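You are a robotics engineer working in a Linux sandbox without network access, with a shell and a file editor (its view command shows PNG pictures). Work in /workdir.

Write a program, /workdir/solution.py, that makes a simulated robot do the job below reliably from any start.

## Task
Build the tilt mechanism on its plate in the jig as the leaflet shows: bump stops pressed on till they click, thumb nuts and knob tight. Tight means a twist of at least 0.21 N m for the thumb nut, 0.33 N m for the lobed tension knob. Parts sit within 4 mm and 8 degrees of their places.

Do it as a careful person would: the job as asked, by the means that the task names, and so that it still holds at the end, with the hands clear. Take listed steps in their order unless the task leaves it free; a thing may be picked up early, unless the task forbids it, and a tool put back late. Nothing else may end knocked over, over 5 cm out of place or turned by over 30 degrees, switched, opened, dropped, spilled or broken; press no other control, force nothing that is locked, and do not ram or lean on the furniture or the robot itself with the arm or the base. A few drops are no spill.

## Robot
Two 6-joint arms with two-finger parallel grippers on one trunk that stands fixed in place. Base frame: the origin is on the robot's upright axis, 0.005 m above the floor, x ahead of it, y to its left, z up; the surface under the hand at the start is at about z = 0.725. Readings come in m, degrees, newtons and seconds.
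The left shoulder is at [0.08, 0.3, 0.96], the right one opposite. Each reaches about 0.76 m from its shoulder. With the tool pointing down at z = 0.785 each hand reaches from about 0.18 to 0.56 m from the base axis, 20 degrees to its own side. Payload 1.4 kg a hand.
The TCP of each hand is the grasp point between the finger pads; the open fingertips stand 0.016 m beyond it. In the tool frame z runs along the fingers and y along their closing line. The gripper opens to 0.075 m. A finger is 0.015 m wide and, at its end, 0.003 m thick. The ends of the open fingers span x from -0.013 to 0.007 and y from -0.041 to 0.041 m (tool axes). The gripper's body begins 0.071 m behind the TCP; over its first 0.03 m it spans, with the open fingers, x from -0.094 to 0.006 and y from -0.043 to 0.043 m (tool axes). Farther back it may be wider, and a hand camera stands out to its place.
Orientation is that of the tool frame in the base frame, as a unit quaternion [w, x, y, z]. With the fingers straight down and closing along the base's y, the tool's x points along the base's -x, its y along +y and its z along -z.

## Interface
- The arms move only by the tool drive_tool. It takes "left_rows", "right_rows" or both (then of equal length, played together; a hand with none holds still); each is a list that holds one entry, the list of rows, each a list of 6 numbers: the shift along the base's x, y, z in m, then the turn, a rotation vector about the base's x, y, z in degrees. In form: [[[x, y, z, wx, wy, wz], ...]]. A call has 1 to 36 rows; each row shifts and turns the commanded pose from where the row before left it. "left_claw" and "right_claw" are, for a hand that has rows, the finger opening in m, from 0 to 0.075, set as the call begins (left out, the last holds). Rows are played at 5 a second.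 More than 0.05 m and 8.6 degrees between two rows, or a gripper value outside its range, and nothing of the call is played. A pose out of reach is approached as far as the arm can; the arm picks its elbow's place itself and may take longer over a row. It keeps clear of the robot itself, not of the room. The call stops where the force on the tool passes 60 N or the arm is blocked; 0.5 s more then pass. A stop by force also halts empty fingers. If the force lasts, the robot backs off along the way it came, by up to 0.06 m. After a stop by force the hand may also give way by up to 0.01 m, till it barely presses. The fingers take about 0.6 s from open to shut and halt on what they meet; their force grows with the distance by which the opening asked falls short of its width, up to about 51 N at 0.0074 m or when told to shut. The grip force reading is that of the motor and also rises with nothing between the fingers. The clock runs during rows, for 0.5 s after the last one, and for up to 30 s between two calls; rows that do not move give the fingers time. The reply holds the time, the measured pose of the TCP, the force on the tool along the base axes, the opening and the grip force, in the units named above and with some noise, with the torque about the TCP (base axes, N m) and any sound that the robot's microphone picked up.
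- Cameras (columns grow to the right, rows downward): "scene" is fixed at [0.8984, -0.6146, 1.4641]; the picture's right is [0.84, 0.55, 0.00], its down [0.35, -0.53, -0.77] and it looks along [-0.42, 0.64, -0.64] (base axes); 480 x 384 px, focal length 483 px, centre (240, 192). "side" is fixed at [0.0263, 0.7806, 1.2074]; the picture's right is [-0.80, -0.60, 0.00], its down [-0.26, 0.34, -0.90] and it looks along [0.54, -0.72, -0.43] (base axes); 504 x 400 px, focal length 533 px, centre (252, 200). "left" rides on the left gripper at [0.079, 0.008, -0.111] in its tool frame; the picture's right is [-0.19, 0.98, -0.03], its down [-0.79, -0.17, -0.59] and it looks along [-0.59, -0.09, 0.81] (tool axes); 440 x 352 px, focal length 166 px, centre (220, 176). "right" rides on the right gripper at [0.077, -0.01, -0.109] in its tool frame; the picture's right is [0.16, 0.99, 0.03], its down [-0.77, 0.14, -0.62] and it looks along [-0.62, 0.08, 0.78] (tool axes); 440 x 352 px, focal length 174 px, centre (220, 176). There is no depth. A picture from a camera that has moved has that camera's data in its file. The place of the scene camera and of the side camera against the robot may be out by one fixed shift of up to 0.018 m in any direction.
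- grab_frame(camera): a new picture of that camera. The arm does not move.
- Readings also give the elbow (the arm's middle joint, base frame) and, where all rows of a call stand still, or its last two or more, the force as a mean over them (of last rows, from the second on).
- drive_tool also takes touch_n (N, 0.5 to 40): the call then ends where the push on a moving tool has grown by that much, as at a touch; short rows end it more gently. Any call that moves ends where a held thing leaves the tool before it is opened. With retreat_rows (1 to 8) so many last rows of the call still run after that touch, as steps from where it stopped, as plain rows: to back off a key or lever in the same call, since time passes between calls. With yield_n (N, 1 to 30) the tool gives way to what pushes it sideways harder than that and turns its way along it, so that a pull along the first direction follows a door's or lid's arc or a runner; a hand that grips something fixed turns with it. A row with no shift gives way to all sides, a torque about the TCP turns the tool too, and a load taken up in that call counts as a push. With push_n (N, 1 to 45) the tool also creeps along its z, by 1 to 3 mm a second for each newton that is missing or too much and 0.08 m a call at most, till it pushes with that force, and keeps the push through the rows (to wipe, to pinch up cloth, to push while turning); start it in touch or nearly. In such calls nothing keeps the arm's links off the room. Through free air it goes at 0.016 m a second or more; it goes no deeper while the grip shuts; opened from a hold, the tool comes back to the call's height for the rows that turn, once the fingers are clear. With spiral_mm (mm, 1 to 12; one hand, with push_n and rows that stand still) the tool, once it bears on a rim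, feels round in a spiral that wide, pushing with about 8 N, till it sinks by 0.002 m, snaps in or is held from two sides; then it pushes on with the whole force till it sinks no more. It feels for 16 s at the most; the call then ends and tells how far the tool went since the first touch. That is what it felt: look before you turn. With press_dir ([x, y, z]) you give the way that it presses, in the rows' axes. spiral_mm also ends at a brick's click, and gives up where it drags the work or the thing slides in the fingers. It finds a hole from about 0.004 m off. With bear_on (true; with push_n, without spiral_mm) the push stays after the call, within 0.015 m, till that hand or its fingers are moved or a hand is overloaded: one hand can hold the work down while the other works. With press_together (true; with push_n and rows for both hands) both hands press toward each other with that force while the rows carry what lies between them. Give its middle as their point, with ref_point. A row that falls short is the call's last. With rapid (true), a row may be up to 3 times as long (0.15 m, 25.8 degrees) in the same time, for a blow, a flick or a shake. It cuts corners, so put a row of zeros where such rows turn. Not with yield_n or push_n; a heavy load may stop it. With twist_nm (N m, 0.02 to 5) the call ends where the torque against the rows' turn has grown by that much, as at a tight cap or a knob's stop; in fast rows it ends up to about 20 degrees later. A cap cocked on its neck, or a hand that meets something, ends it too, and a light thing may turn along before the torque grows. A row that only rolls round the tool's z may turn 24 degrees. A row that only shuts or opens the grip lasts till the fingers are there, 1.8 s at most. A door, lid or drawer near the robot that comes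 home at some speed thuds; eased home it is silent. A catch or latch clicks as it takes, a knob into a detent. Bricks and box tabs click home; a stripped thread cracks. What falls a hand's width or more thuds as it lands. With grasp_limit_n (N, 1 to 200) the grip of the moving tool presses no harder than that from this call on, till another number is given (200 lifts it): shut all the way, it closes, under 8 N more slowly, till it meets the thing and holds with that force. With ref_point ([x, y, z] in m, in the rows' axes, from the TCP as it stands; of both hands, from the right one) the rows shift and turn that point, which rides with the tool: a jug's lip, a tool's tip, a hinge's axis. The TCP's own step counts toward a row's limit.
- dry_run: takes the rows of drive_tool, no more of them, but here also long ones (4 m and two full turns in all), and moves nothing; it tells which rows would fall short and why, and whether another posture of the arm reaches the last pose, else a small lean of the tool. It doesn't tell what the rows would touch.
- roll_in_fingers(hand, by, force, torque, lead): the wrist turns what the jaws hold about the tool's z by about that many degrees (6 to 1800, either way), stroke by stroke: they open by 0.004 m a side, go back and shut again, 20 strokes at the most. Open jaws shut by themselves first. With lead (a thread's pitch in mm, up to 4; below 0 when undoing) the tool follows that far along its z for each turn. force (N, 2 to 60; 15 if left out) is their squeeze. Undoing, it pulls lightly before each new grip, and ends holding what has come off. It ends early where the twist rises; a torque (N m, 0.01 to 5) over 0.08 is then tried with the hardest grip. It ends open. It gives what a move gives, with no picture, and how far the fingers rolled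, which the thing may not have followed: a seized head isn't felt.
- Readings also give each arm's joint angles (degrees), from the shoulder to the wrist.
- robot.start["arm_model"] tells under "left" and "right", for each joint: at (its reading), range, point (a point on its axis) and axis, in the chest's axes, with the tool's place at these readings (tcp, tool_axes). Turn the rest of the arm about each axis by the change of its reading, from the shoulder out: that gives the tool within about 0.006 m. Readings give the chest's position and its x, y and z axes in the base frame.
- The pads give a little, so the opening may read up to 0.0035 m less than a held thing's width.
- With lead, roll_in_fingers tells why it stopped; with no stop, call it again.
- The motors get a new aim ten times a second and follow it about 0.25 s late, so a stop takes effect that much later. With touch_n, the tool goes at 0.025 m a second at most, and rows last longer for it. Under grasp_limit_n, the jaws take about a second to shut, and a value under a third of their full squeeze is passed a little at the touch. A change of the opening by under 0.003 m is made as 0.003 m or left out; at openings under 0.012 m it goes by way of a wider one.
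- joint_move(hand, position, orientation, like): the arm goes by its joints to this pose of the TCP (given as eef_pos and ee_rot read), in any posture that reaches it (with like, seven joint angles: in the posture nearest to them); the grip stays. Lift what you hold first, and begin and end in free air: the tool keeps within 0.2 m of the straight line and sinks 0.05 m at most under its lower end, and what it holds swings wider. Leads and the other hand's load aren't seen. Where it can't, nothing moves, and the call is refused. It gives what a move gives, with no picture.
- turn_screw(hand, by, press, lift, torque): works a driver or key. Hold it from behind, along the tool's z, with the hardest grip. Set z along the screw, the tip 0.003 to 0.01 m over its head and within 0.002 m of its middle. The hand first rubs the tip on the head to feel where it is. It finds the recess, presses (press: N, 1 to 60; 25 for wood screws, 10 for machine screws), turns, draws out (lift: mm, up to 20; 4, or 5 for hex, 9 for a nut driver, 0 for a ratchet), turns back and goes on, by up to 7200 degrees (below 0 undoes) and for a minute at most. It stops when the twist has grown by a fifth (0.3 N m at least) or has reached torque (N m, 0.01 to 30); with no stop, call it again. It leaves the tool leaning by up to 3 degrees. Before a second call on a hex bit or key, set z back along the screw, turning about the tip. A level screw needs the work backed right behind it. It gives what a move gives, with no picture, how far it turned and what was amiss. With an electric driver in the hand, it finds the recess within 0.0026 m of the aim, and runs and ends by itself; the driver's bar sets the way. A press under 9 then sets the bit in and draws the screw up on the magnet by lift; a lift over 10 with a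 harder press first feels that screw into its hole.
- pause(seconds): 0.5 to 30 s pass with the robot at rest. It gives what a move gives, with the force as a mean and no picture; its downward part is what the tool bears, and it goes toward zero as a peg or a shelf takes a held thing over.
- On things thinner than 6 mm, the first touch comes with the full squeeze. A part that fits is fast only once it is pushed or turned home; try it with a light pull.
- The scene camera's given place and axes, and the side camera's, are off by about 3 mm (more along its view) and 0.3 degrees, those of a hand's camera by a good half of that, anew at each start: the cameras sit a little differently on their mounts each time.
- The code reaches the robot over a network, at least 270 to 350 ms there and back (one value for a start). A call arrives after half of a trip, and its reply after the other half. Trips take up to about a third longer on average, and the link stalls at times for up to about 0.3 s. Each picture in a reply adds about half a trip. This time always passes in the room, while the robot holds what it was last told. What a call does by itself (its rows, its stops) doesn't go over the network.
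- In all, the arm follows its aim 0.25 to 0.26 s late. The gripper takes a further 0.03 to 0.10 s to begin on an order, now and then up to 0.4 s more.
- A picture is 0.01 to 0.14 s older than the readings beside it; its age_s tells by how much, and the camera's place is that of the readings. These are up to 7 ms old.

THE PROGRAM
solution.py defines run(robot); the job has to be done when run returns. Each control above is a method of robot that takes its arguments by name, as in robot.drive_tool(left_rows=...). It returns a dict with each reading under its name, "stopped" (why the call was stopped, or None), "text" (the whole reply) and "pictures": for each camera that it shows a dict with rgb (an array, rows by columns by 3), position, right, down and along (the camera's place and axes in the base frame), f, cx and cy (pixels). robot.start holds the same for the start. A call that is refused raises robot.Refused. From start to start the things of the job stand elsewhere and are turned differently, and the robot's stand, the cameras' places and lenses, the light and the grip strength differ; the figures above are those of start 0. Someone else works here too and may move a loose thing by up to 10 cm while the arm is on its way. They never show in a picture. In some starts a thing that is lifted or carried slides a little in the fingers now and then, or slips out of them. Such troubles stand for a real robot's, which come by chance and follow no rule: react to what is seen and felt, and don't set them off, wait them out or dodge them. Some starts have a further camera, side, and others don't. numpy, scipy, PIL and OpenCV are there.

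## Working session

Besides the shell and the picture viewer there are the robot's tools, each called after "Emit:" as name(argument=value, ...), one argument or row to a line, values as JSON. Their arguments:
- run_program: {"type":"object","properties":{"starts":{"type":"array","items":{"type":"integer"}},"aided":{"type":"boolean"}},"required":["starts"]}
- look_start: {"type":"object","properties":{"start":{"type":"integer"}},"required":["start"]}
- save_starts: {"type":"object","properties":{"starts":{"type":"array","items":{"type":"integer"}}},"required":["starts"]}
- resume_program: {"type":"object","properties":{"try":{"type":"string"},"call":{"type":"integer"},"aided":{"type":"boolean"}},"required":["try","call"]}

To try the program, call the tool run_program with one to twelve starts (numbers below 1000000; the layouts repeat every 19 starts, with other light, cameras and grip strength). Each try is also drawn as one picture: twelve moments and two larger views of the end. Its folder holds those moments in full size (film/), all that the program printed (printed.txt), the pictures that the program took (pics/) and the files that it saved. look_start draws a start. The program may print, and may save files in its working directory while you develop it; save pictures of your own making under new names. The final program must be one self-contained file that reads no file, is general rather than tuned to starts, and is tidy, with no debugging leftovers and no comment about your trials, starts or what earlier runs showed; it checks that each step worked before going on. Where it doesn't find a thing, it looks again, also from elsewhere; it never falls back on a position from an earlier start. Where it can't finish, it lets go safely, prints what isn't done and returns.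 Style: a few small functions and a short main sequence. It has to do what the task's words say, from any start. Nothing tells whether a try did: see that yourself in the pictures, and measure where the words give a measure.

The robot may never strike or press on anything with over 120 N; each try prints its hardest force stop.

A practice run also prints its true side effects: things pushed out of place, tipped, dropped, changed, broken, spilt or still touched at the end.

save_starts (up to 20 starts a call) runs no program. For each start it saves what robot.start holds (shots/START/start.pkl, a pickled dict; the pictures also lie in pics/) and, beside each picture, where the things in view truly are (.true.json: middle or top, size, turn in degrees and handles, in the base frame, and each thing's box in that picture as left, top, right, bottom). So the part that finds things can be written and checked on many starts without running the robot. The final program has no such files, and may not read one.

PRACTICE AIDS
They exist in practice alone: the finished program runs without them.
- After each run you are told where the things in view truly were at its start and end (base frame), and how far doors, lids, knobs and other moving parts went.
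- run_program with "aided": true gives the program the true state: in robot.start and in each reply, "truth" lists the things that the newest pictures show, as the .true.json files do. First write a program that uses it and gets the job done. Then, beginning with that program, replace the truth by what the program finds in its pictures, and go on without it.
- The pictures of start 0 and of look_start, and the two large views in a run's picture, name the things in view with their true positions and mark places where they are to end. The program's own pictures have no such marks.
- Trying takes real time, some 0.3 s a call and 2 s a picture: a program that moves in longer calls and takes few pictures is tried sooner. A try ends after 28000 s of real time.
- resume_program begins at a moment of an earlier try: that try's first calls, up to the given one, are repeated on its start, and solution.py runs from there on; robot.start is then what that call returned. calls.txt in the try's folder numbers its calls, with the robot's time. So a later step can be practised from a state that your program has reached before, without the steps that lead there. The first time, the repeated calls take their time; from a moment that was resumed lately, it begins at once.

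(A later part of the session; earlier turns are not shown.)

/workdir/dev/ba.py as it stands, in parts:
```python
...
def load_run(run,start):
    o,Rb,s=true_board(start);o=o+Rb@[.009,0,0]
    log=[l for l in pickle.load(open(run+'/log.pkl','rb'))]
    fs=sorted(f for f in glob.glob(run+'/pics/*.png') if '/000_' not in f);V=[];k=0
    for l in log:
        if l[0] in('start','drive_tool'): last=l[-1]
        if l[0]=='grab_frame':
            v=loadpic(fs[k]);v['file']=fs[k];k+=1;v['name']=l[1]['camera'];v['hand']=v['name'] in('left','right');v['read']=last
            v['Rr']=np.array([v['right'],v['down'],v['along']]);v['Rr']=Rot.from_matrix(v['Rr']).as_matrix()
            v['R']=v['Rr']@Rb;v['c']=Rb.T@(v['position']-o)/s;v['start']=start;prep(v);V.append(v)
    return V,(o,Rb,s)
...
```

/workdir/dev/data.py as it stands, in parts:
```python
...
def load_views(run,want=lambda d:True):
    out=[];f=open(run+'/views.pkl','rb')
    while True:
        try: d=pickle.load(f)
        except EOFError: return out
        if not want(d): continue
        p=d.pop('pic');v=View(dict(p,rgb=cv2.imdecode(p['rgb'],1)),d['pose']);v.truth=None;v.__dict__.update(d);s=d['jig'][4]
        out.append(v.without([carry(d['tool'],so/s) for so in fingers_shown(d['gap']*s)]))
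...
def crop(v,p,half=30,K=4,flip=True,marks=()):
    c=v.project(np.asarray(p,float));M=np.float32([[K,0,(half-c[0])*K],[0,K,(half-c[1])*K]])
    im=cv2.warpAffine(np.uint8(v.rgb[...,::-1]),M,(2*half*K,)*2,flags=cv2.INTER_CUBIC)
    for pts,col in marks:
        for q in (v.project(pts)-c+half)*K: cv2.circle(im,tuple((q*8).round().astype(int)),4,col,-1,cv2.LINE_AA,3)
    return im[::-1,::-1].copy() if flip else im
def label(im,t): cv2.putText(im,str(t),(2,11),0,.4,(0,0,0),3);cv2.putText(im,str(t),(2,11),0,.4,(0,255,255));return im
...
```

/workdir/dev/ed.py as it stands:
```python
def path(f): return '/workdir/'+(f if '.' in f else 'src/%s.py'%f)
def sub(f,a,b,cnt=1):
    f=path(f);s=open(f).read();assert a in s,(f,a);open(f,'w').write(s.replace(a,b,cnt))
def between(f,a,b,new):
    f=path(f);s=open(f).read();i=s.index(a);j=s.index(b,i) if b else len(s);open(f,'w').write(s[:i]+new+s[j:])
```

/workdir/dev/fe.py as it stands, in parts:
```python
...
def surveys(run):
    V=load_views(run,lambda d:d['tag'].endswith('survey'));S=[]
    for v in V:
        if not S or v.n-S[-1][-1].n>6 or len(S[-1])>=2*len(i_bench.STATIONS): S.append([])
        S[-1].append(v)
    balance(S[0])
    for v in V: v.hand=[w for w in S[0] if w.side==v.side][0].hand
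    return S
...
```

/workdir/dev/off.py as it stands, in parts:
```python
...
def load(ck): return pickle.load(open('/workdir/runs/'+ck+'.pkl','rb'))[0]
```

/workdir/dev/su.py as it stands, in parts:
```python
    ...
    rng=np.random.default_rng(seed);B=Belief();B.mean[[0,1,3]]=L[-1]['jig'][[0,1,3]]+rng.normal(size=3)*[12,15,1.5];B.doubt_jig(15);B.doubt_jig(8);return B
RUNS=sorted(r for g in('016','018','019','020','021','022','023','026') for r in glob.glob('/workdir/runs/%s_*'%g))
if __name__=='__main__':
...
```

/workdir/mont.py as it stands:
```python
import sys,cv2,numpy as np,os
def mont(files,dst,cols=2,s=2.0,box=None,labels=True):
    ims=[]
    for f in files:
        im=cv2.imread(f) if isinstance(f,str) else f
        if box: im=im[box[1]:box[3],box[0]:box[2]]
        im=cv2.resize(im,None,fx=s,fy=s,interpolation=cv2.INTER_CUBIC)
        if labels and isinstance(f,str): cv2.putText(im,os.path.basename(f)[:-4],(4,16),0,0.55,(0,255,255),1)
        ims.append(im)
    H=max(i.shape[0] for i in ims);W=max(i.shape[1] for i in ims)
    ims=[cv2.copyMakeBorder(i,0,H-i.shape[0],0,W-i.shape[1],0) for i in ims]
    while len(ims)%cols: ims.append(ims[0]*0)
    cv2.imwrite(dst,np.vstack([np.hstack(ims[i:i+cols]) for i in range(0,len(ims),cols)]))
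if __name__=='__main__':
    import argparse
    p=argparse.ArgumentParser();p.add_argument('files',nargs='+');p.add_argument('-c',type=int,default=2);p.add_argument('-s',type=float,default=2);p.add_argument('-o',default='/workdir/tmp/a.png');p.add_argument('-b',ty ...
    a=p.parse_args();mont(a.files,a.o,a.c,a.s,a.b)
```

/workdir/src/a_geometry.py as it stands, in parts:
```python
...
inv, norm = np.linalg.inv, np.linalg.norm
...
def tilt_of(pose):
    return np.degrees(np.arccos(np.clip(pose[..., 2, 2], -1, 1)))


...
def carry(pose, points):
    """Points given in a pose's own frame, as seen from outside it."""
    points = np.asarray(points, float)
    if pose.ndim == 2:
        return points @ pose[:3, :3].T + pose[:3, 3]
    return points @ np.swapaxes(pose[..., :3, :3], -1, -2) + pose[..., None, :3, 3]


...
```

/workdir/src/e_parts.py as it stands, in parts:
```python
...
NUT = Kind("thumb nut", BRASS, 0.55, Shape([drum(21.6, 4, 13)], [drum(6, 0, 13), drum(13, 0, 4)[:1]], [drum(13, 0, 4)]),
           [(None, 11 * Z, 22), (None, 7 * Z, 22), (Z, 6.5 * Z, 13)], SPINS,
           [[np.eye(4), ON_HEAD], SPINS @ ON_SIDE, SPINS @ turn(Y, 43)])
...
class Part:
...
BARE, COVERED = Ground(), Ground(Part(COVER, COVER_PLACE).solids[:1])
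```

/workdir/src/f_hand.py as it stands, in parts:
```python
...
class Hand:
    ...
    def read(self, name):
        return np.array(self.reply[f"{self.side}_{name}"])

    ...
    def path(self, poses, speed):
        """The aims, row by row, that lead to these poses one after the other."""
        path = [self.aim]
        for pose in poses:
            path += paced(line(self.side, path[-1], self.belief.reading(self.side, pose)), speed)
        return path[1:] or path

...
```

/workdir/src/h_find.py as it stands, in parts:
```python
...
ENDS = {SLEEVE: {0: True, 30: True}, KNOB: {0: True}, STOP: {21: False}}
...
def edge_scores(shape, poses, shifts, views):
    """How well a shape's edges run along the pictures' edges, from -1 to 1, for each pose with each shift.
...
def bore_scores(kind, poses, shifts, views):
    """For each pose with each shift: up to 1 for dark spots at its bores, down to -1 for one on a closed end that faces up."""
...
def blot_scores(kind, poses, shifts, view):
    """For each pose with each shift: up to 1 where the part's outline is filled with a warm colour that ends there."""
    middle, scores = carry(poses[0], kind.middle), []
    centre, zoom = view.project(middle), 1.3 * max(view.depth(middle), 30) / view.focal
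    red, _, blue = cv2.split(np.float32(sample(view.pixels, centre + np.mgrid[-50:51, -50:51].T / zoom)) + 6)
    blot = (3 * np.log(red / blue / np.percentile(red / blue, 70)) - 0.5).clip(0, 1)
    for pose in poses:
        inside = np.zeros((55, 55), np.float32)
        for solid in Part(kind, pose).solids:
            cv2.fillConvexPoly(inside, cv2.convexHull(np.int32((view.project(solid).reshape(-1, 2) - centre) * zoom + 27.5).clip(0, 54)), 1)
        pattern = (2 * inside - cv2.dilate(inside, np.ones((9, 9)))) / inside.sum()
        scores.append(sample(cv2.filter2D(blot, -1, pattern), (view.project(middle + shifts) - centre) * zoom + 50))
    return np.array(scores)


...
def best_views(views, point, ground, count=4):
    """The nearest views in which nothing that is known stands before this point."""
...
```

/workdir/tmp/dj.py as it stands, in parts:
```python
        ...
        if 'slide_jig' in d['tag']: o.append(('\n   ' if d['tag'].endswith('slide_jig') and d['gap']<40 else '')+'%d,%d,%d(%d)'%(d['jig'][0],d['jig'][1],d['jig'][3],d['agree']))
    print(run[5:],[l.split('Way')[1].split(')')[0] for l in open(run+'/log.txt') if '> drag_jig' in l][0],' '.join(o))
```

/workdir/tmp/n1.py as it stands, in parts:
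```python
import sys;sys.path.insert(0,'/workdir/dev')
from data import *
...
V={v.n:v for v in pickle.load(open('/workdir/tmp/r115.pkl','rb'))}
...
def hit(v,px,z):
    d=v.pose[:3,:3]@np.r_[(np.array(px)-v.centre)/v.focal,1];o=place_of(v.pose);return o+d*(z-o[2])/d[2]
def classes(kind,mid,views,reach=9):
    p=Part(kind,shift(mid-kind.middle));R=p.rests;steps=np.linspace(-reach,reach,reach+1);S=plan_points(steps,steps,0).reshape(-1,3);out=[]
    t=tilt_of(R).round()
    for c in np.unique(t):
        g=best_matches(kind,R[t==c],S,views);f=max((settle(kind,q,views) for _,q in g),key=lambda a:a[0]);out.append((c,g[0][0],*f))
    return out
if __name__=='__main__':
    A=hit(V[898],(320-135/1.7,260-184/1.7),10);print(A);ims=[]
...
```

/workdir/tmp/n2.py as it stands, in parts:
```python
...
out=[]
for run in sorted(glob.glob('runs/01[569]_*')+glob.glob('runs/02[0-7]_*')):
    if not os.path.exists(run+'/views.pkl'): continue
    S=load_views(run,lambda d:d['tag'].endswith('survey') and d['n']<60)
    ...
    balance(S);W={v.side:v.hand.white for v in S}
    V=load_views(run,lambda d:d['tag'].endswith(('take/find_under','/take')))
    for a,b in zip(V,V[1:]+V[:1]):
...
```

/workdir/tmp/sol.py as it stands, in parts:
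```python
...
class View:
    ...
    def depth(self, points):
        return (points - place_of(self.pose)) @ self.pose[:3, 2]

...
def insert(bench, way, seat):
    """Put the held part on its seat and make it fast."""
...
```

View /workdir/tmp/a.png

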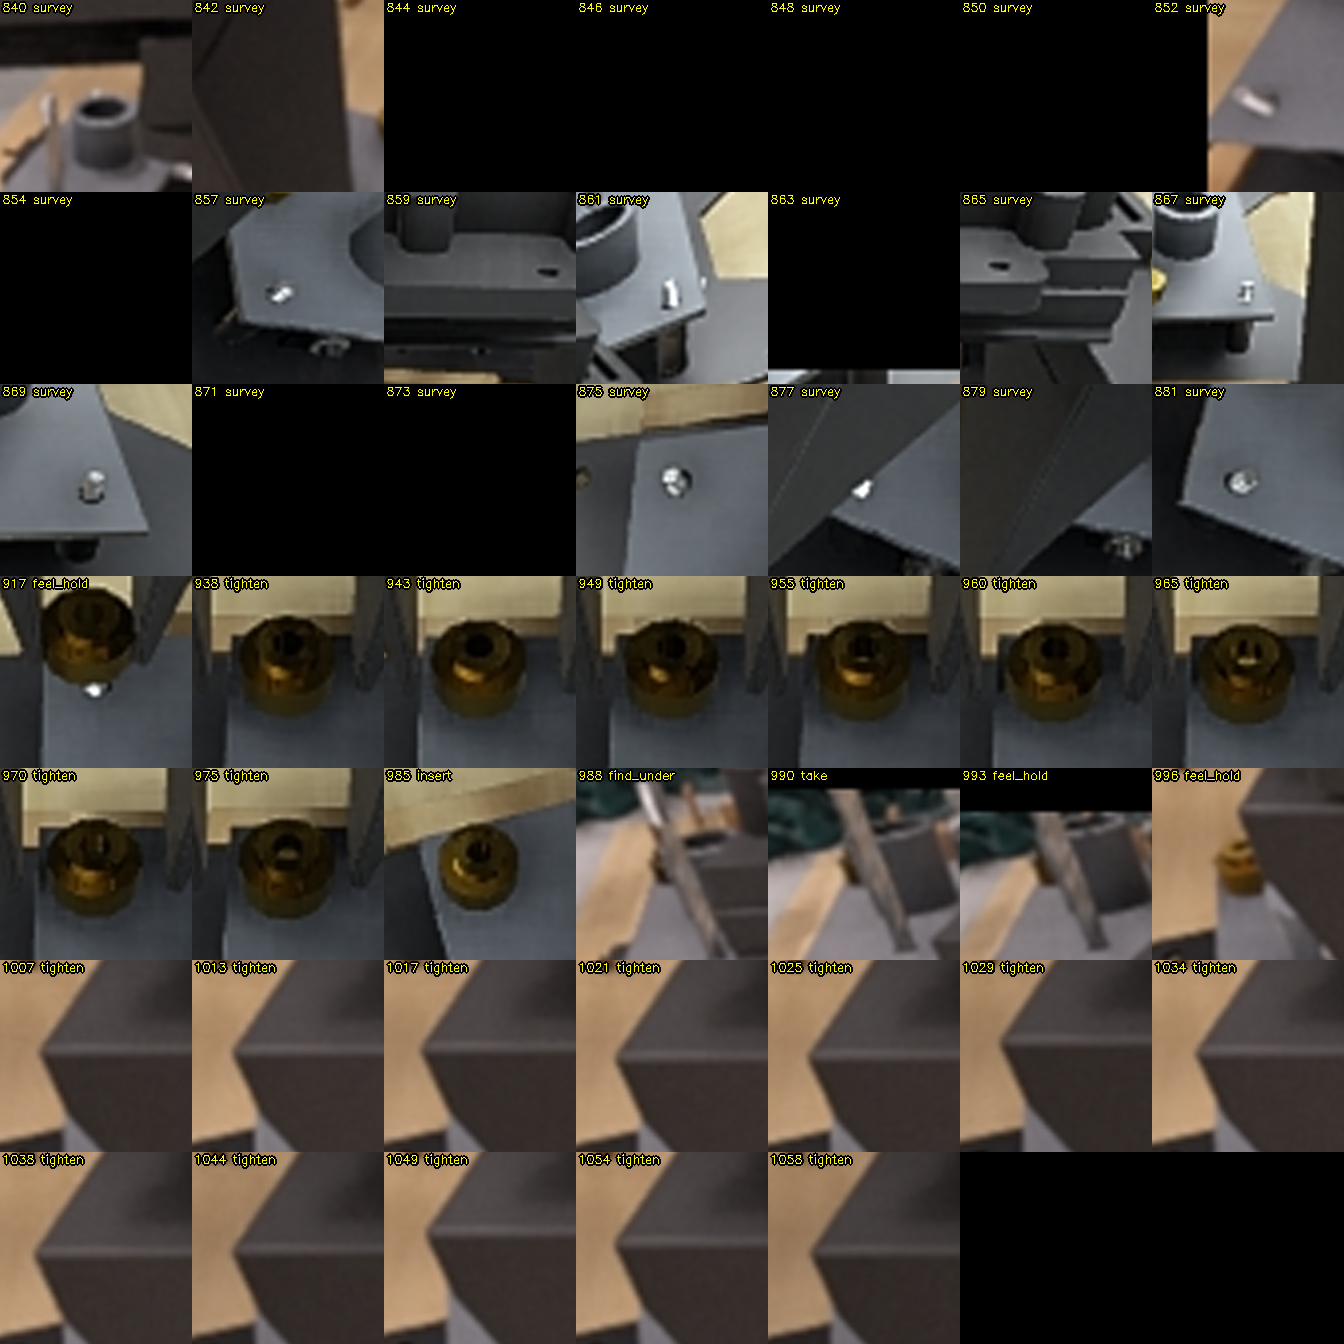

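```bash
cd /workdir && cat > dev/last.py <<'E'
"last.py RUN: the last hand picture over the finished work in each try"
import sys,glob,os,cv2;sys.path.insert(0,'/workdir')
from mont import mont
ims=[]
for d in sorted(glob.glob('/workdir/runs/%s_*'%sys.argv[1])):
    F=sorted(glob.glob(d+'/pics/*.png'),key=lambda f:int(os.path.basename(f).split('_')[0]))
    im=cv2.resize(cv2.imread(F[-int((sys.argv+['5'])[2])])[20:230,50:350],None,fx=2,fy=2,interpolation=cv2.INTER_CUBIC);cv2.putText(im,d[-3:],(4,20),0,.7,(0,255,255),2);ims.append(im)
mont(ims,'/workdir/tmp/a.png',3,1)
E
python3 dev/last.py 028
```

```text
(no output)
```

View /workdir/tmp/a.png

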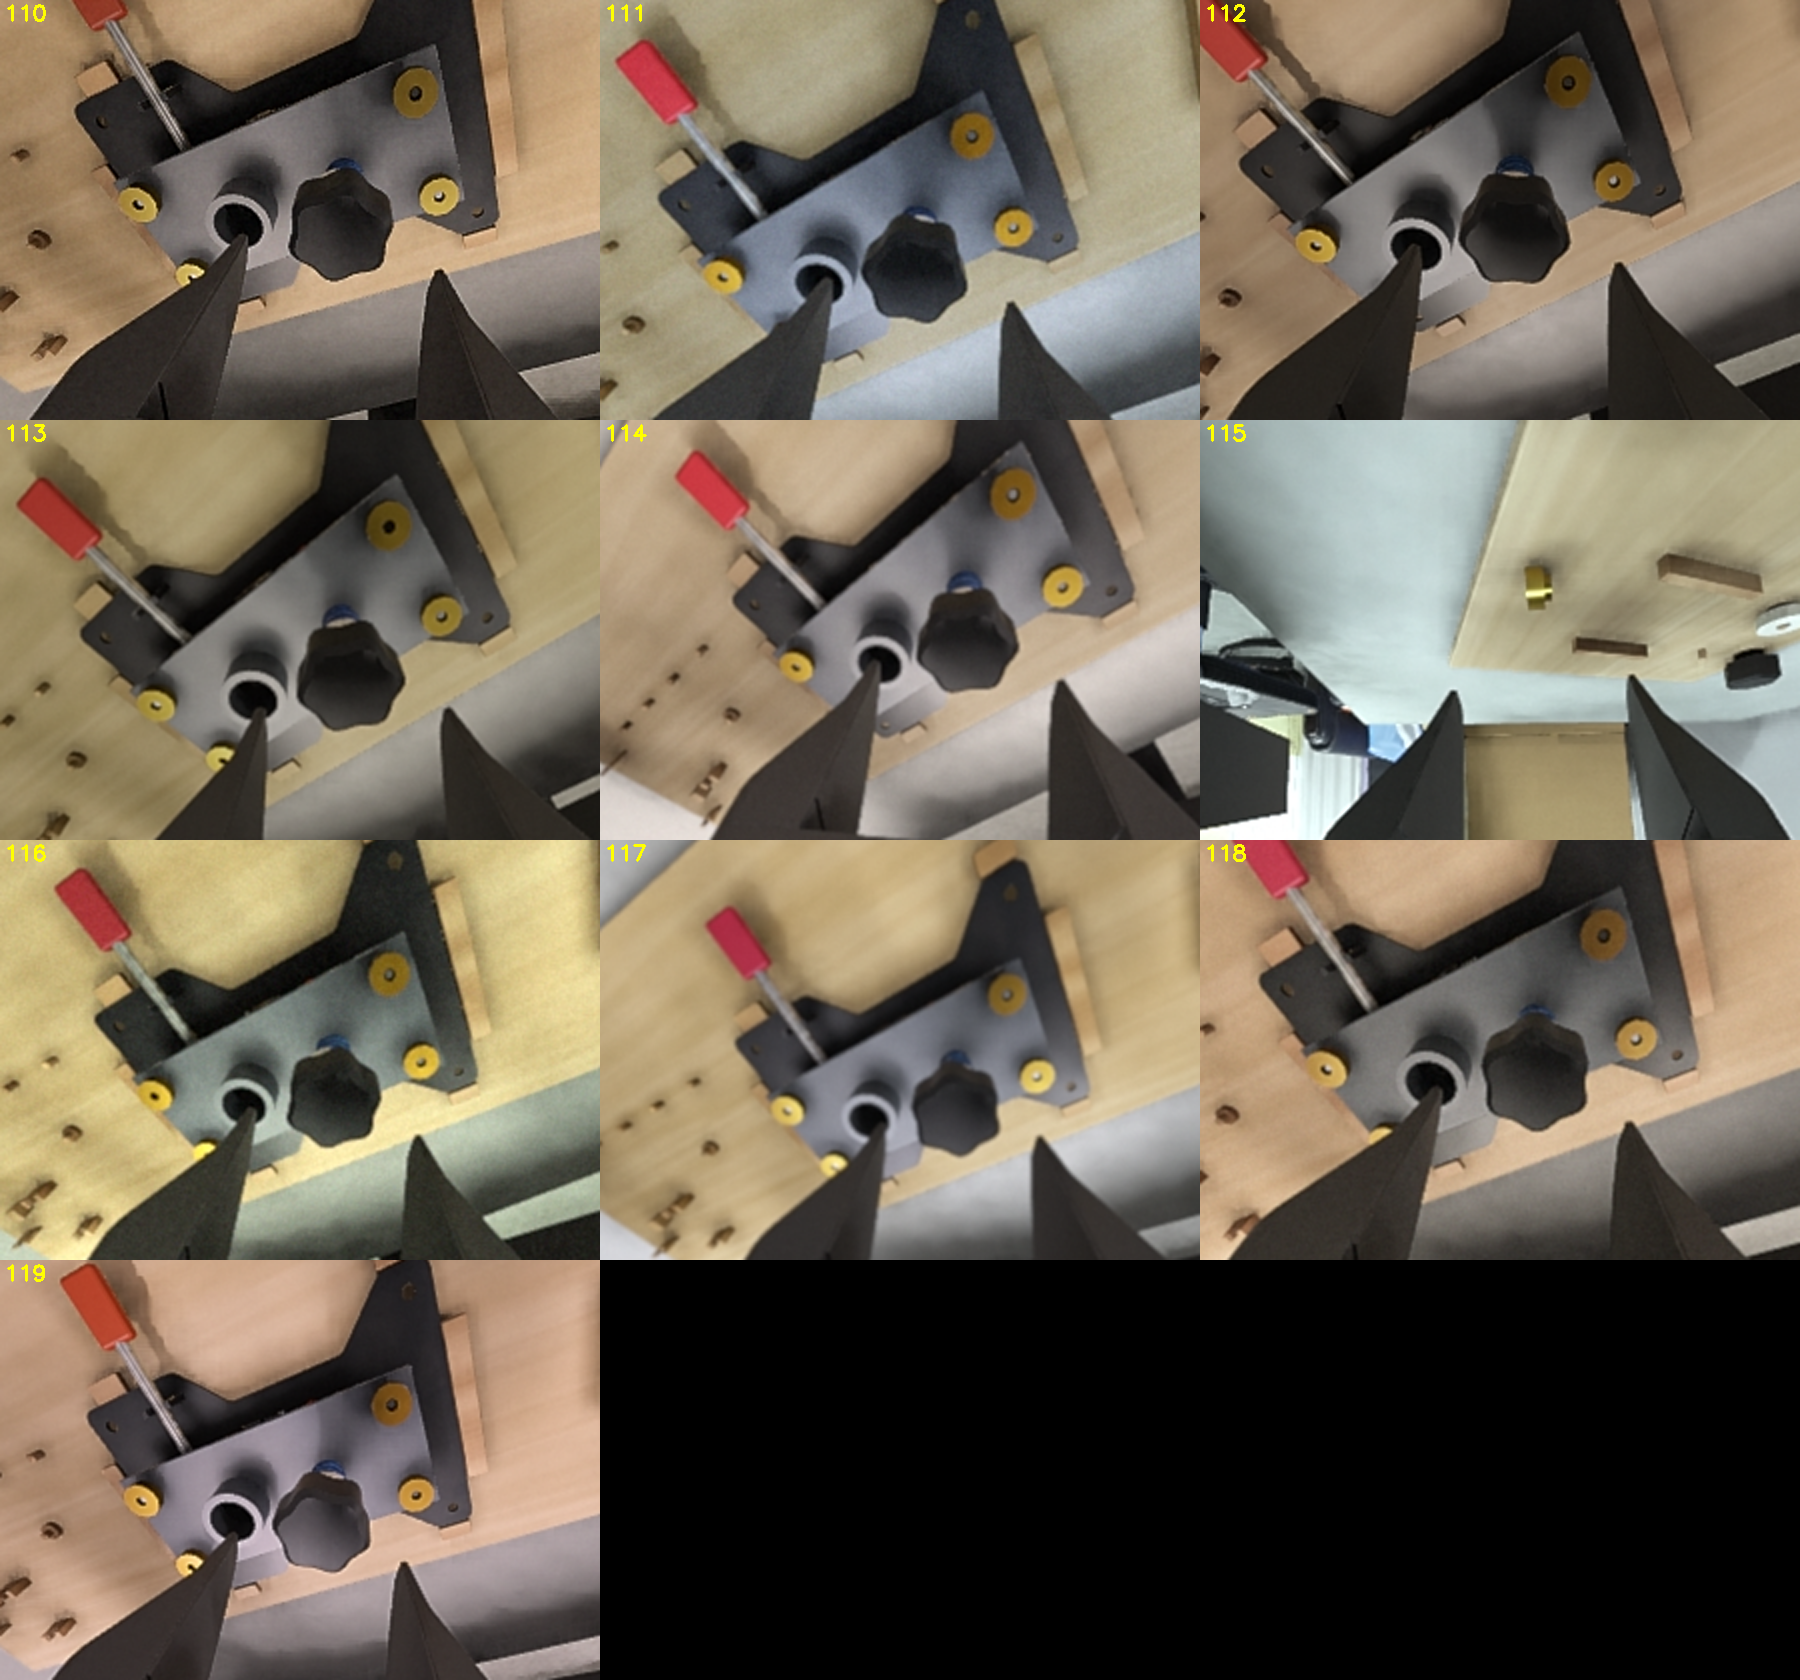

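```bash
cd /workdir && cat > tmp/n7.py <<'E'
"nut dataset: (name, type, believed pose, views)"
import sys;sys.path.insert(0,'/workdir/tmp')
from n1 import *
import re
from fe import surveys
out=[]
def packed(a,w):
    a=copy(a);a.white=w;a.hand=a.parts=a.truth=None;a.__dict__.pop('grain',0);a.pixels=cv2.imencode('.png',a.pixels)[1];a.free=cv2.imencode('.png',a.free)[1];return a
for run in sorted(glob.glob('runs/01[569]_*')+glob.glob('runs/02[0-7]_*')):
    if not os.path.exists(run+'/views.pkl'): continue
    S=surveys(run)
    if len(S[0])<20: continue
    W={v.side:v.hand.white for v in S[0]};log=open(run+'/log.txt').read()
    for s in S[:5]:
        for m in re.finditer(r'^ *(\d+) +\d+ +found nut\[(.*?)\] t(\d+) h(\S+) s(\S+)',log,re.M):
            if 0<=int(m[1])-s[-1].n<25 and (float(m[5])<.71 or int(m[3])>20 or hash(m[2])%4==0):
                mid=np.array(m[2].split(),float);out.append(('%s %s'%(run[5:].replace('start',''),m[1]),'survey',mid,int(m[3]),[packed(v,W[v.side]) for v in best_views(s,mid,BARE)]))
    L=load_views(run,lambda d:d['tag'].endswith(('take/find_under','/take')))
    for a,b in zip(L,L[1:]):
        if a.tag.endswith('find_under') and b.tag.endswith('take') and 0<b.n-a.n<8:
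            p=min((Part(BYNAME[n],q) for n,q,f in b.parts if not f),key=lambda p:norm(p.middle-carry(b.tool,12*Z)))
            if p.kind is NUT: out.append(('%s %d'%(run[5:].replace('start',''),a.n),'close',p.middle,round(tilt_of(p.pose)),[packed(v,W[v.side]) for v in(a,b)]))
A=np.array([-90.8,-243.9,10.7]);A0=hit(V[174],(320-(1510-1360)/1.7*0-150/1.7,260-(725-578)/1.7),-1);print(A0)
for ns,m in(([898,901],A),([1037],A),([1363],A),([1360],A),([171,174],A0)): out.append(('115 %d'%ns[0],'close',m,90,[packed(V[n],V[n].white) for n in ns]))
for a,b,m in((0,67,A0),(86,144,A0),(304,360,A),(1039,1095,A),(1193,1244,A),(1248,1300,A)):
    out.append(('115 %d'%b,'survey',m,90,[packed(v,v.white) for v in best_views([v for n,v in V.items() if a<=n<=b],m,BARE)]))
pickle.dump(out,open('tmp/nuts.pkl','wb'));print(len(out))
E
time python3 tmp/n7.py; cat > tmp/n8.py <<'E'
import sys;sys.path.insert(0,'/workdir/tmp')
from n1 import *
import h_find
from multiprocessing import Pool
cv2.setNumThreads(1)
D=pickle.load(open('/workdir/tmp/nuts.pkl','rb'));z=np.zeros((1,3))
def opened(a):
    a=copy(a);a.pixels=cv2.imdecode(a.pixels,1);a.free=cv2.imdecode(a.free,0);a.hand=NS(white=a.white);return a
def comps(p,vs):
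    old=dict(h_find.ENDS);h_find.ENDS[NUT]={0:True,13:True};b=bore_scores(NUT,p[None],z,vs)[0,0];h_find.ENDS.clear();h_find.ENDS.update(old)
    return edge_scores(NUT.shape,p[None],z,vs)[0,0],np.mean([blot_scores(NUT,p[None],z,v)[0,0] for v in vs]),b
def one(i):
    name,typ,mid,t,vs=D[i];vs=list(map(opened,vs));out=[]
    for tag,ws in([('survey',vs)] if typ=='survey' else [('hover',vs[:1]),('both',vs)][:len(vs)]):
        if ws: out.append((i,name,tag,t,[(c,s,*comps(p,ws),p) for c,r,s,p in classes(NUT,mid,ws,6)]))
    return out
if __name__=='__main__': pickle.dump(sum(Pool(2).map(one,range(len(D))),[]),open('/workdir/tmp/n8.pkl','wb'))
E
python3 - <<'E'
import sys;sys.path.insert(0,'/workdir/dev')
from ed import *
sub('h_find',"- centre) * zoom + 27.5)","- centre) * 0.96 * zoom + 27.5)")
E
time python3 tmp/n8.py; cat > tmp/n9.py <<'E'
import sys;sys.path.insert(0,'/workdir/tmp')
from n8 import *
R=pickle.load(open('/workdir/tmp/n8.pkl','rb'));ims=[]
for i,name,tag,t,r in R:
    b=max(r,key=lambda x:x[1])
    if tag!='hover' and (b[0]!=0 or t>20):
        for v in D[i][4][-1:] if tag=='both' else D[i][4][:1]:
            v=opened(v);m=carry(b[5],NUT.middle);half=int(3000/v.depth(m));im=cv2.resize(crop(v,m,half,6),(150,150));label(im,'%d %s %s t%d'%(i,name,tag[0],t));cv2.putText(im,' '.join('%d'%(100*x[1]) for x in r),(2,145),0,.45,(255,0,0));ims.append(im)
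print(len(ims));mont(ims,'/workdir/tmp/a.png',10,1)
E
python3 tmp/n9.py
```

```text
[-142.19 -349.91   -1.  ]
539
42
real	0m36.303s
user	0m33.086s
sys	0m3.075s

real	1m49.340s
user	3m32.906s
sys	0m0.580s
```

View /workdir/tmp/a.png

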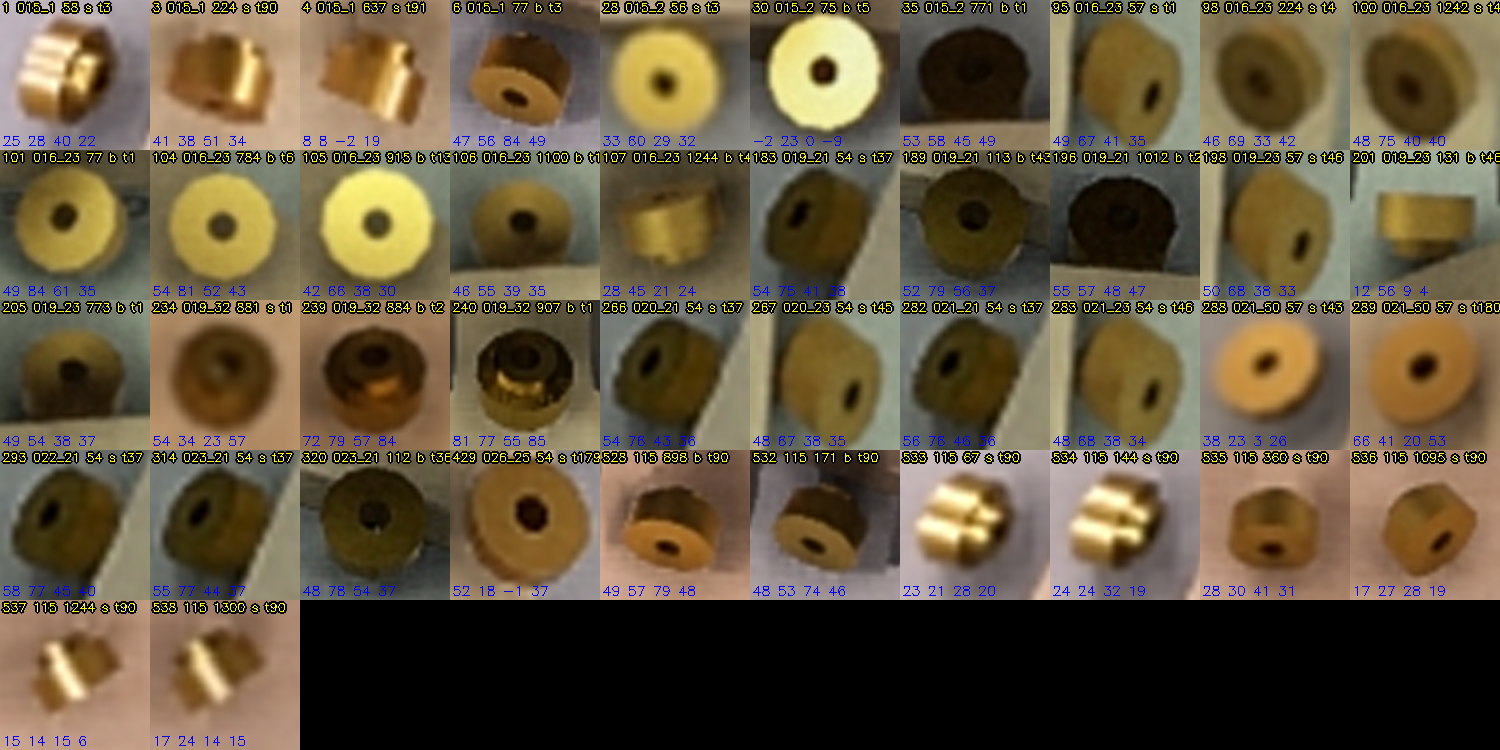

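```bash
cd /workdir && cat > tmp/n10.py <<'E'
import pickle,numpy as np,itertools
np.set_printoptions(precision=2,suppress=True,linewidth=220)
R=pickle.load(open('/workdir/tmp/n8.pkl','rb'))
LAB={**dict.fromkeys([1,3,4,6,*range(528,539)],2),**dict.fromkeys([28,30,95,98,100,101,104,105,107,183,189,198,201,266,267,282,283,293,314,320],1),**dict.fromkeys([234,239,240],3)}
for i,name,tag,t,r in R:
    if name=='015_1 821' and r[0][2]<.5: LAB[i]=2
C=np.array([[x[2:5] for x in r] for *_,r in R]);y=np.array([LAB.get(r[0],0) for r in R]);tag=np.array([r[2] for r in R])
if __name__=='__main__':
  for k in np.flatnonzero(y>=2): print(R[k][1:3],y[k],*C[k].T)
  for w in([1,0,0],[1,1,0],[.6,1,0],[.6,1,.15],[.6,1,.3],[1,1,.3]):
    S=C@w;print(w)
    for tg in('survey','hover','both'):
        o=''
        for c in range(4):
            s=S[(y==c)&(tag==tg)];d=s[:,c:c+1]-s
            o+=' | %d: abs%s min%s'%(c,np.percentile(s[:,c],[0,10,50]),np.delete(d.min(0),c))
        print('  ',tg[:4],o)
E
python3 tmp/n10.py
```

```text
('015_1 58', 'survey') 2 [0.44 0.45 0.51 0.45] [0.61 0.64 0.7  0.57] [0.   0.   0.62 0.  ]
('015_1 224', 'survey') 2 [0.54 0.5  0.52 0.49] [0.67 0.68 0.79 0.66] [0.06 0.13 0.45 0.18]
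('015_1 637', 'survey') 2 [0.36 0.37 0.2  0.39] [0.52 0.51 0.57 0.6 ] [0.11 0.04 0.   0.15]
('015_1 77', 'hover') 2 [0.56 0.52 0.67 0.51] [0.78 0.81 0.89 0.79] [0.59 0.49 0.81 0.63]
('015_1 77', 'both') 2 [0.51 0.54 0.74 0.47] [0.76 0.82 0.91 0.82] [0.35 0.15 0.91 0.38]
('019_32 881', 'survey') 3 [0.71 0.6  0.5  0.7 ] [0.63 0.55 0.53 0.67] [0.93 0.   0.   0.65]
('019_32 884', 'hover') 3 [0.64 0.62 0.48 0.72] [0.85 0.86 0.85 0.9 ] [0.93 0.15 0.   0.93]
('019_32 884', 'both') 3 [0.66 0.72 0.53 0.73] [0.86 0.87 0.85 0.92] [0.95 0.   0.02 0.96]
('019_32 907', 'hover') 3 [0.65 0.58 0.47 0.66] [0.89 0.9  0.84 0.92] [0.86 0.15 0.13 0.75]
('019_32 907', 'both') 3 [0.72 0.67 0.49 0.73] [0.9  0.9  0.86 0.93] [0.83 0.   0.   0.85]
('115 898', 'hover') 2 [0.52 0.49 0.62 0.53] [0.77 0.85 0.92 0.81] [0.44 0.17 0.81 0.41]
('115 898', 'both') 2 [0.51 0.55 0.67 0.44] [0.79 0.83 0.92 0.84] [0.2  0.   0.91 0.38]
('115 1037', 'hover') 2 [0.48 0.5  0.61 0.45] [0.78 0.86 0.91 0.8 ] [0.56 0.32 0.68 0.56]
('115 1363', 'hover') 2 [0.32 0.37 0.17 0.33] [0.61 0.58 0.76 0.62] [0. 0. 0. 0.]
('115 1360', 'hover') 2 [0.23 0.35 0.35 0.19] [0.39 0.45 0.69 0.47] [0.8  0.   0.   0.81]
('115 171', 'hover') 2 [0.55 0.55 0.61 0.53] [0.75 0.73 0.83 0.77] [0.53 0.04 0.8  0.38]
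('115 171', 'both') 2 [0.53 0.56 0.7  0.48] [0.75 0.77 0.84 0.78] [0.28 0.05 0.91 0.55]
('115 67', 'survey') 2 [0.46 0.43 0.44 0.47] [0.57 0.59 0.65 0.53] [0.07 0.   0.65 0.  ]
('115 144', 'survey') 2 [0.47 0.45 0.46 0.47] [0.57 0.6  0.66 0.52] [0.06 0.   0.52 0.  ]
('115 360', 'survey') 2 [0.49 0.51 0.46 0.51] [0.59 0.6  0.75 0.6 ] [0.   0.   0.66 0.07]
('115 1095', 'survey') 2 [0.42 0.52 0.38 0.46] [0.56 0.56 0.71 0.54] [0.03 0.   0.86 0.38]
('115 1244', 'survey') 2 [0.46 0.46 0.29 0.39] [0.49 0.48 0.66 0.47] [0.   0.   0.   0.22]
('115 1300', 'survey') 2 [0.47 0.53 0.26 0.45] [0.51 0.51 0.68 0.5 ] [0.02 0.   0.   0.18]
[1, 0, 0]
   surv  | 0: abs[0.49 0.67 0.75] min[-0.    0.12  0.02] | 1: abs[0.64 0.64 0.71] min[0.13 0.23 0.16] | 2: abs[0.2  0.25 0.44] min[-0.2  -0.27 -0.19] | 3: abs[0.7 0.7 0.7] min[-0.01  0.11  0.2 ]
   hove  | 0: abs[0.48 0.63 0.74] min[-0.07  0.11  0.03] | 1: abs[0.43 0.5  0.67] min[0.08 0.18 0.07] | 2: abs[0.17 0.26 0.61] min[-0.15 -0.2  -0.16] | 3: abs[0.66 0.67 0.69] min[0.01 0.07 0.19]
   both  | 0: abs[0.42 0.67 0.77] min[-0.08  0.09  0.06] | 1: abs[0.38 0.57 0.74] min[0.03 0.07 0.03] | 2: abs[0.67 0.68 0.7 ] min[0.16 0.12 0.22] | 3: abs[0.73 0.73 0.73] min[0.01 0.01 0.2 ]
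[1, 1, 0]
   surv  | 0: abs[1.01 1.3  1.51] min[0.08 0.16 0.01] | 1: abs[1.4  1.47 1.53] min[0.17 0.26 0.27] | 2: abs[0.77 0.91 1.09] min[-0.12 -0.11 -0.22] | 3: abs[1.37 1.37 1.37] min[0.03 0.23 0.34]
   hove  | 0: abs[1.05 1.47 1.61] min[-0.07  0.05 -0.  ] | 1: abs[1.19 1.19 1.52] min[0.21 0.2  0.23] | 2: abs[0.94 0.99 1.47] min[ 0.   -0.01 -0.02] | 3: abs[1.58 1.58 1.6 ] min[0.04 0.1  0.27]
   both  | 0: abs[1.03 1.47 1.65] min[-0.09  0.06  0.03] | 1: abs[1.07 1.2  1.52] min[0.17 0.23 0.21] | 2: abs[1.54 1.55 1.59] min[0.26 0.21 0.27] | 3: abs[1.65 1.65 1.65] min[0.04 0.05 0.27]
[0.6, 1, 0]
   surv  | 0: abs[0.74 1.01 1.2 ] min[ 0.04  0.08 -0.  ] | 1: abs[1.15 1.21 1.25] min[0.11 0.16 0.18] | 2: abs[0.69 0.81 0.94] min[-0.05 -0.04 -0.15] | 3: abs[1.09 1.09 1.09] min[0.03 0.19 0.26]
   hove  | 0: abs[0.78 1.21 1.32] min[-0.04 -0.01 -0.01] | 1: abs[0.87 0.95 1.23] min[0.13 0.12 0.15] | 2: abs[0.87 0.88 1.23] min[0.06 0.07 0.05] | 3: abs[1.32 1.32 1.32] min[0.03 0.07 0.19]
   both  | 0: abs[0.79 1.2  1.34] min[-0.06  0.02  0.01] | 1: abs[0.71 0.99 1.21] min[0.15 0.13 0.2 ] | 2: abs[1.26 1.27 1.32] min[0.19 0.15 0.19] | 3: abs[1.35 1.36 1.36] min[0.03 0.05 0.19]
[0.6, 1, 0.15]
   surv  | 0: abs[0.84 1.15 1.34] min[ 0.03  0.2  -0.  ] | 1: abs[1.29 1.34 1.37] min[0.13 0.31 0.26] | 2: abs[0.69 0.81 1.02] min[-0.07 -0.05 -0.17] | 3: abs[1.19 1.19 1.19] min[-0.01  0.28  0.36]
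   hove  | 0: abs[0.92 1.33 1.45] min[-0.04  0.07 -0.01] | 1: abs[0.98 1.   1.38] min[0.13 0.14 0.27] | 2: abs[0.87 0.88 1.34] min[0.06 0.07 0.05] | 3: abs[1.43 1.43 1.45] min[0.02 0.16 0.29]
   both  | 0: abs[0.86 1.29 1.47] min[-0.06  0.13  0.01] | 1: abs[0.86 1.03 1.36] min[0.16 0.16 0.23] | 2: abs[1.4  1.41 1.46] min[0.28 0.28 0.24] | 3: abs[1.49 1.49 1.5 ] min[0.04 0.19 0.33]
[0.6, 1, 0.3]
   surv  | 0: abs[0.95 1.29 1.49] min[ 0.01  0.26 -0.02] | 1: abs[1.43 1.44 1.52] min[0.13 0.4  0.29] | 2: abs[0.69 0.81 1.11] min[-0.09 -0.06 -0.19] | 3: abs[1.29 1.29 1.29] min[-0.05  0.38  0.45]
   hove  | 0: abs[1.06 1.45 1.57] min[-0.04  0.07 -0.01] | 1: abs[0.98 1.1  1.52] min[0.14 0.15 0.28] | 2: abs[0.87 0.88 1.45] min[0.06 0.07 0.05] | 3: abs[1.54 1.55 1.57] min[-0.    0.25  0.38]
   both  | 0: abs[0.94 1.38 1.58] min[-0.06  0.09  0.01] | 1: abs[1.01 1.08 1.5 ] min[0.17 0.17 0.23] | 2: abs[1.53 1.54 1.6 ] min[0.38 0.41 0.29] | 3: abs[1.62 1.62 1.63] min[0.04 0.31 0.47]
[1, 1, 0.3]
   surv  | 0: abs[1.22 1.57 1.79] min[0.06 0.34 0.01] | 1: abs[1.69 1.73 1.78] min[0.18 0.53 0.37] | 2: abs[0.77 0.91 1.28] min[-0.15 -0.12 -0.27] | 3: abs[1.57 1.57 1.57] min[-0.06  0.42  0.53]
   hove  | 0: abs[1.33 1.73 1.87] min[-0.07  0.11 -0.  ] | 1: abs[1.19 1.38 1.8 ] min[0.21 0.24 0.37] | 2: abs[0.94 0.99 1.7 ] min[ 0.   -0.01 -0.02] | 3: abs[1.8  1.81 1.85] min[0.   0.28 0.46]
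   both  | 0: abs[1.18 1.65 1.89] min[-0.09  0.21  0.03] | 1: abs[1.36 1.36 1.82] min[0.26 0.28 0.34] | 2: abs[1.81 1.82 1.86] min[0.45 0.46 0.38] | 3: abs[1.91 1.91 1.92] min[0.04 0.34 0.56]
```

```bash
cd /workdir && cmp solution.py old/solution_028.py && echo same && diff -r src old/src_028; wc -l solution.py
```

```text
same
diff -r src/h_find.py old/src_028/h_find.py
5c5
< PALE, WARM, LONG = (BUSH, SLEEVE, DISC, PIN), (STOP, NUT), (LEVER, COVER)
---
> PALE, LONG = (BUSH, SLEEVE, DISC, PIN), (LEVER, COVER)
60,74d59
< def blot_scores(kind, poses, shifts, view):
<     """For each pose with each shift: up to 1 where the part's outline is filled with a warm colour that ends there."""
<     middle, scores = carry(poses[0], kind.middle), []
<     centre, zoom = view.project(middle), 1.3 * max(view.depth(middle), 30) / view.focal
<     red, _, blue = cv2.split(np.float32(sample(view.pixels, centre + np.mgrid[-50:51, -50:51].T / zoom)) + 6)
<     blot = (3 * np.log(red / blue / np.percentile(red / blue, 70)) - 0.5).clip(0, 1)
<     for pose in poses:
<         inside = np.zeros((55, 55), np.float32)
<         for solid in Part(kind, pose).solids:
<             cv2.fillConvexPoly(inside, cv2.convexHull(np.int32((view.project(solid).reshape(-1, 2) - centre) * 0.96 * zoom + 27.5).clip(0, 54)), 1)
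<         pattern = (2 * inside - cv2.dilate(inside, np.ones((9, 9)))) / inside.sum()
<         scores.append(sample(cv2.filter2D(blot, -1, pattern), (view.project(middle + shifts) - centre) * zoom + 50))
<     return np.array(scores)
< 
< 
76,79c61
<     scores = edge_scores(kind.shape, poses, shifts, views) + 0.3 * bore_scores(kind, poses, shifts, views)
<     if kind in WARM and views:
<         scores += np.mean([blot_scores(kind, poses, shifts, view) for view in views], 0) - 0.8
<     return scores
---
>     return edge_scores(kind.shape, poses, shifts, views) + 0.3 * bore_scores(kind, poses, shifts, views)
2027 solution.py
```

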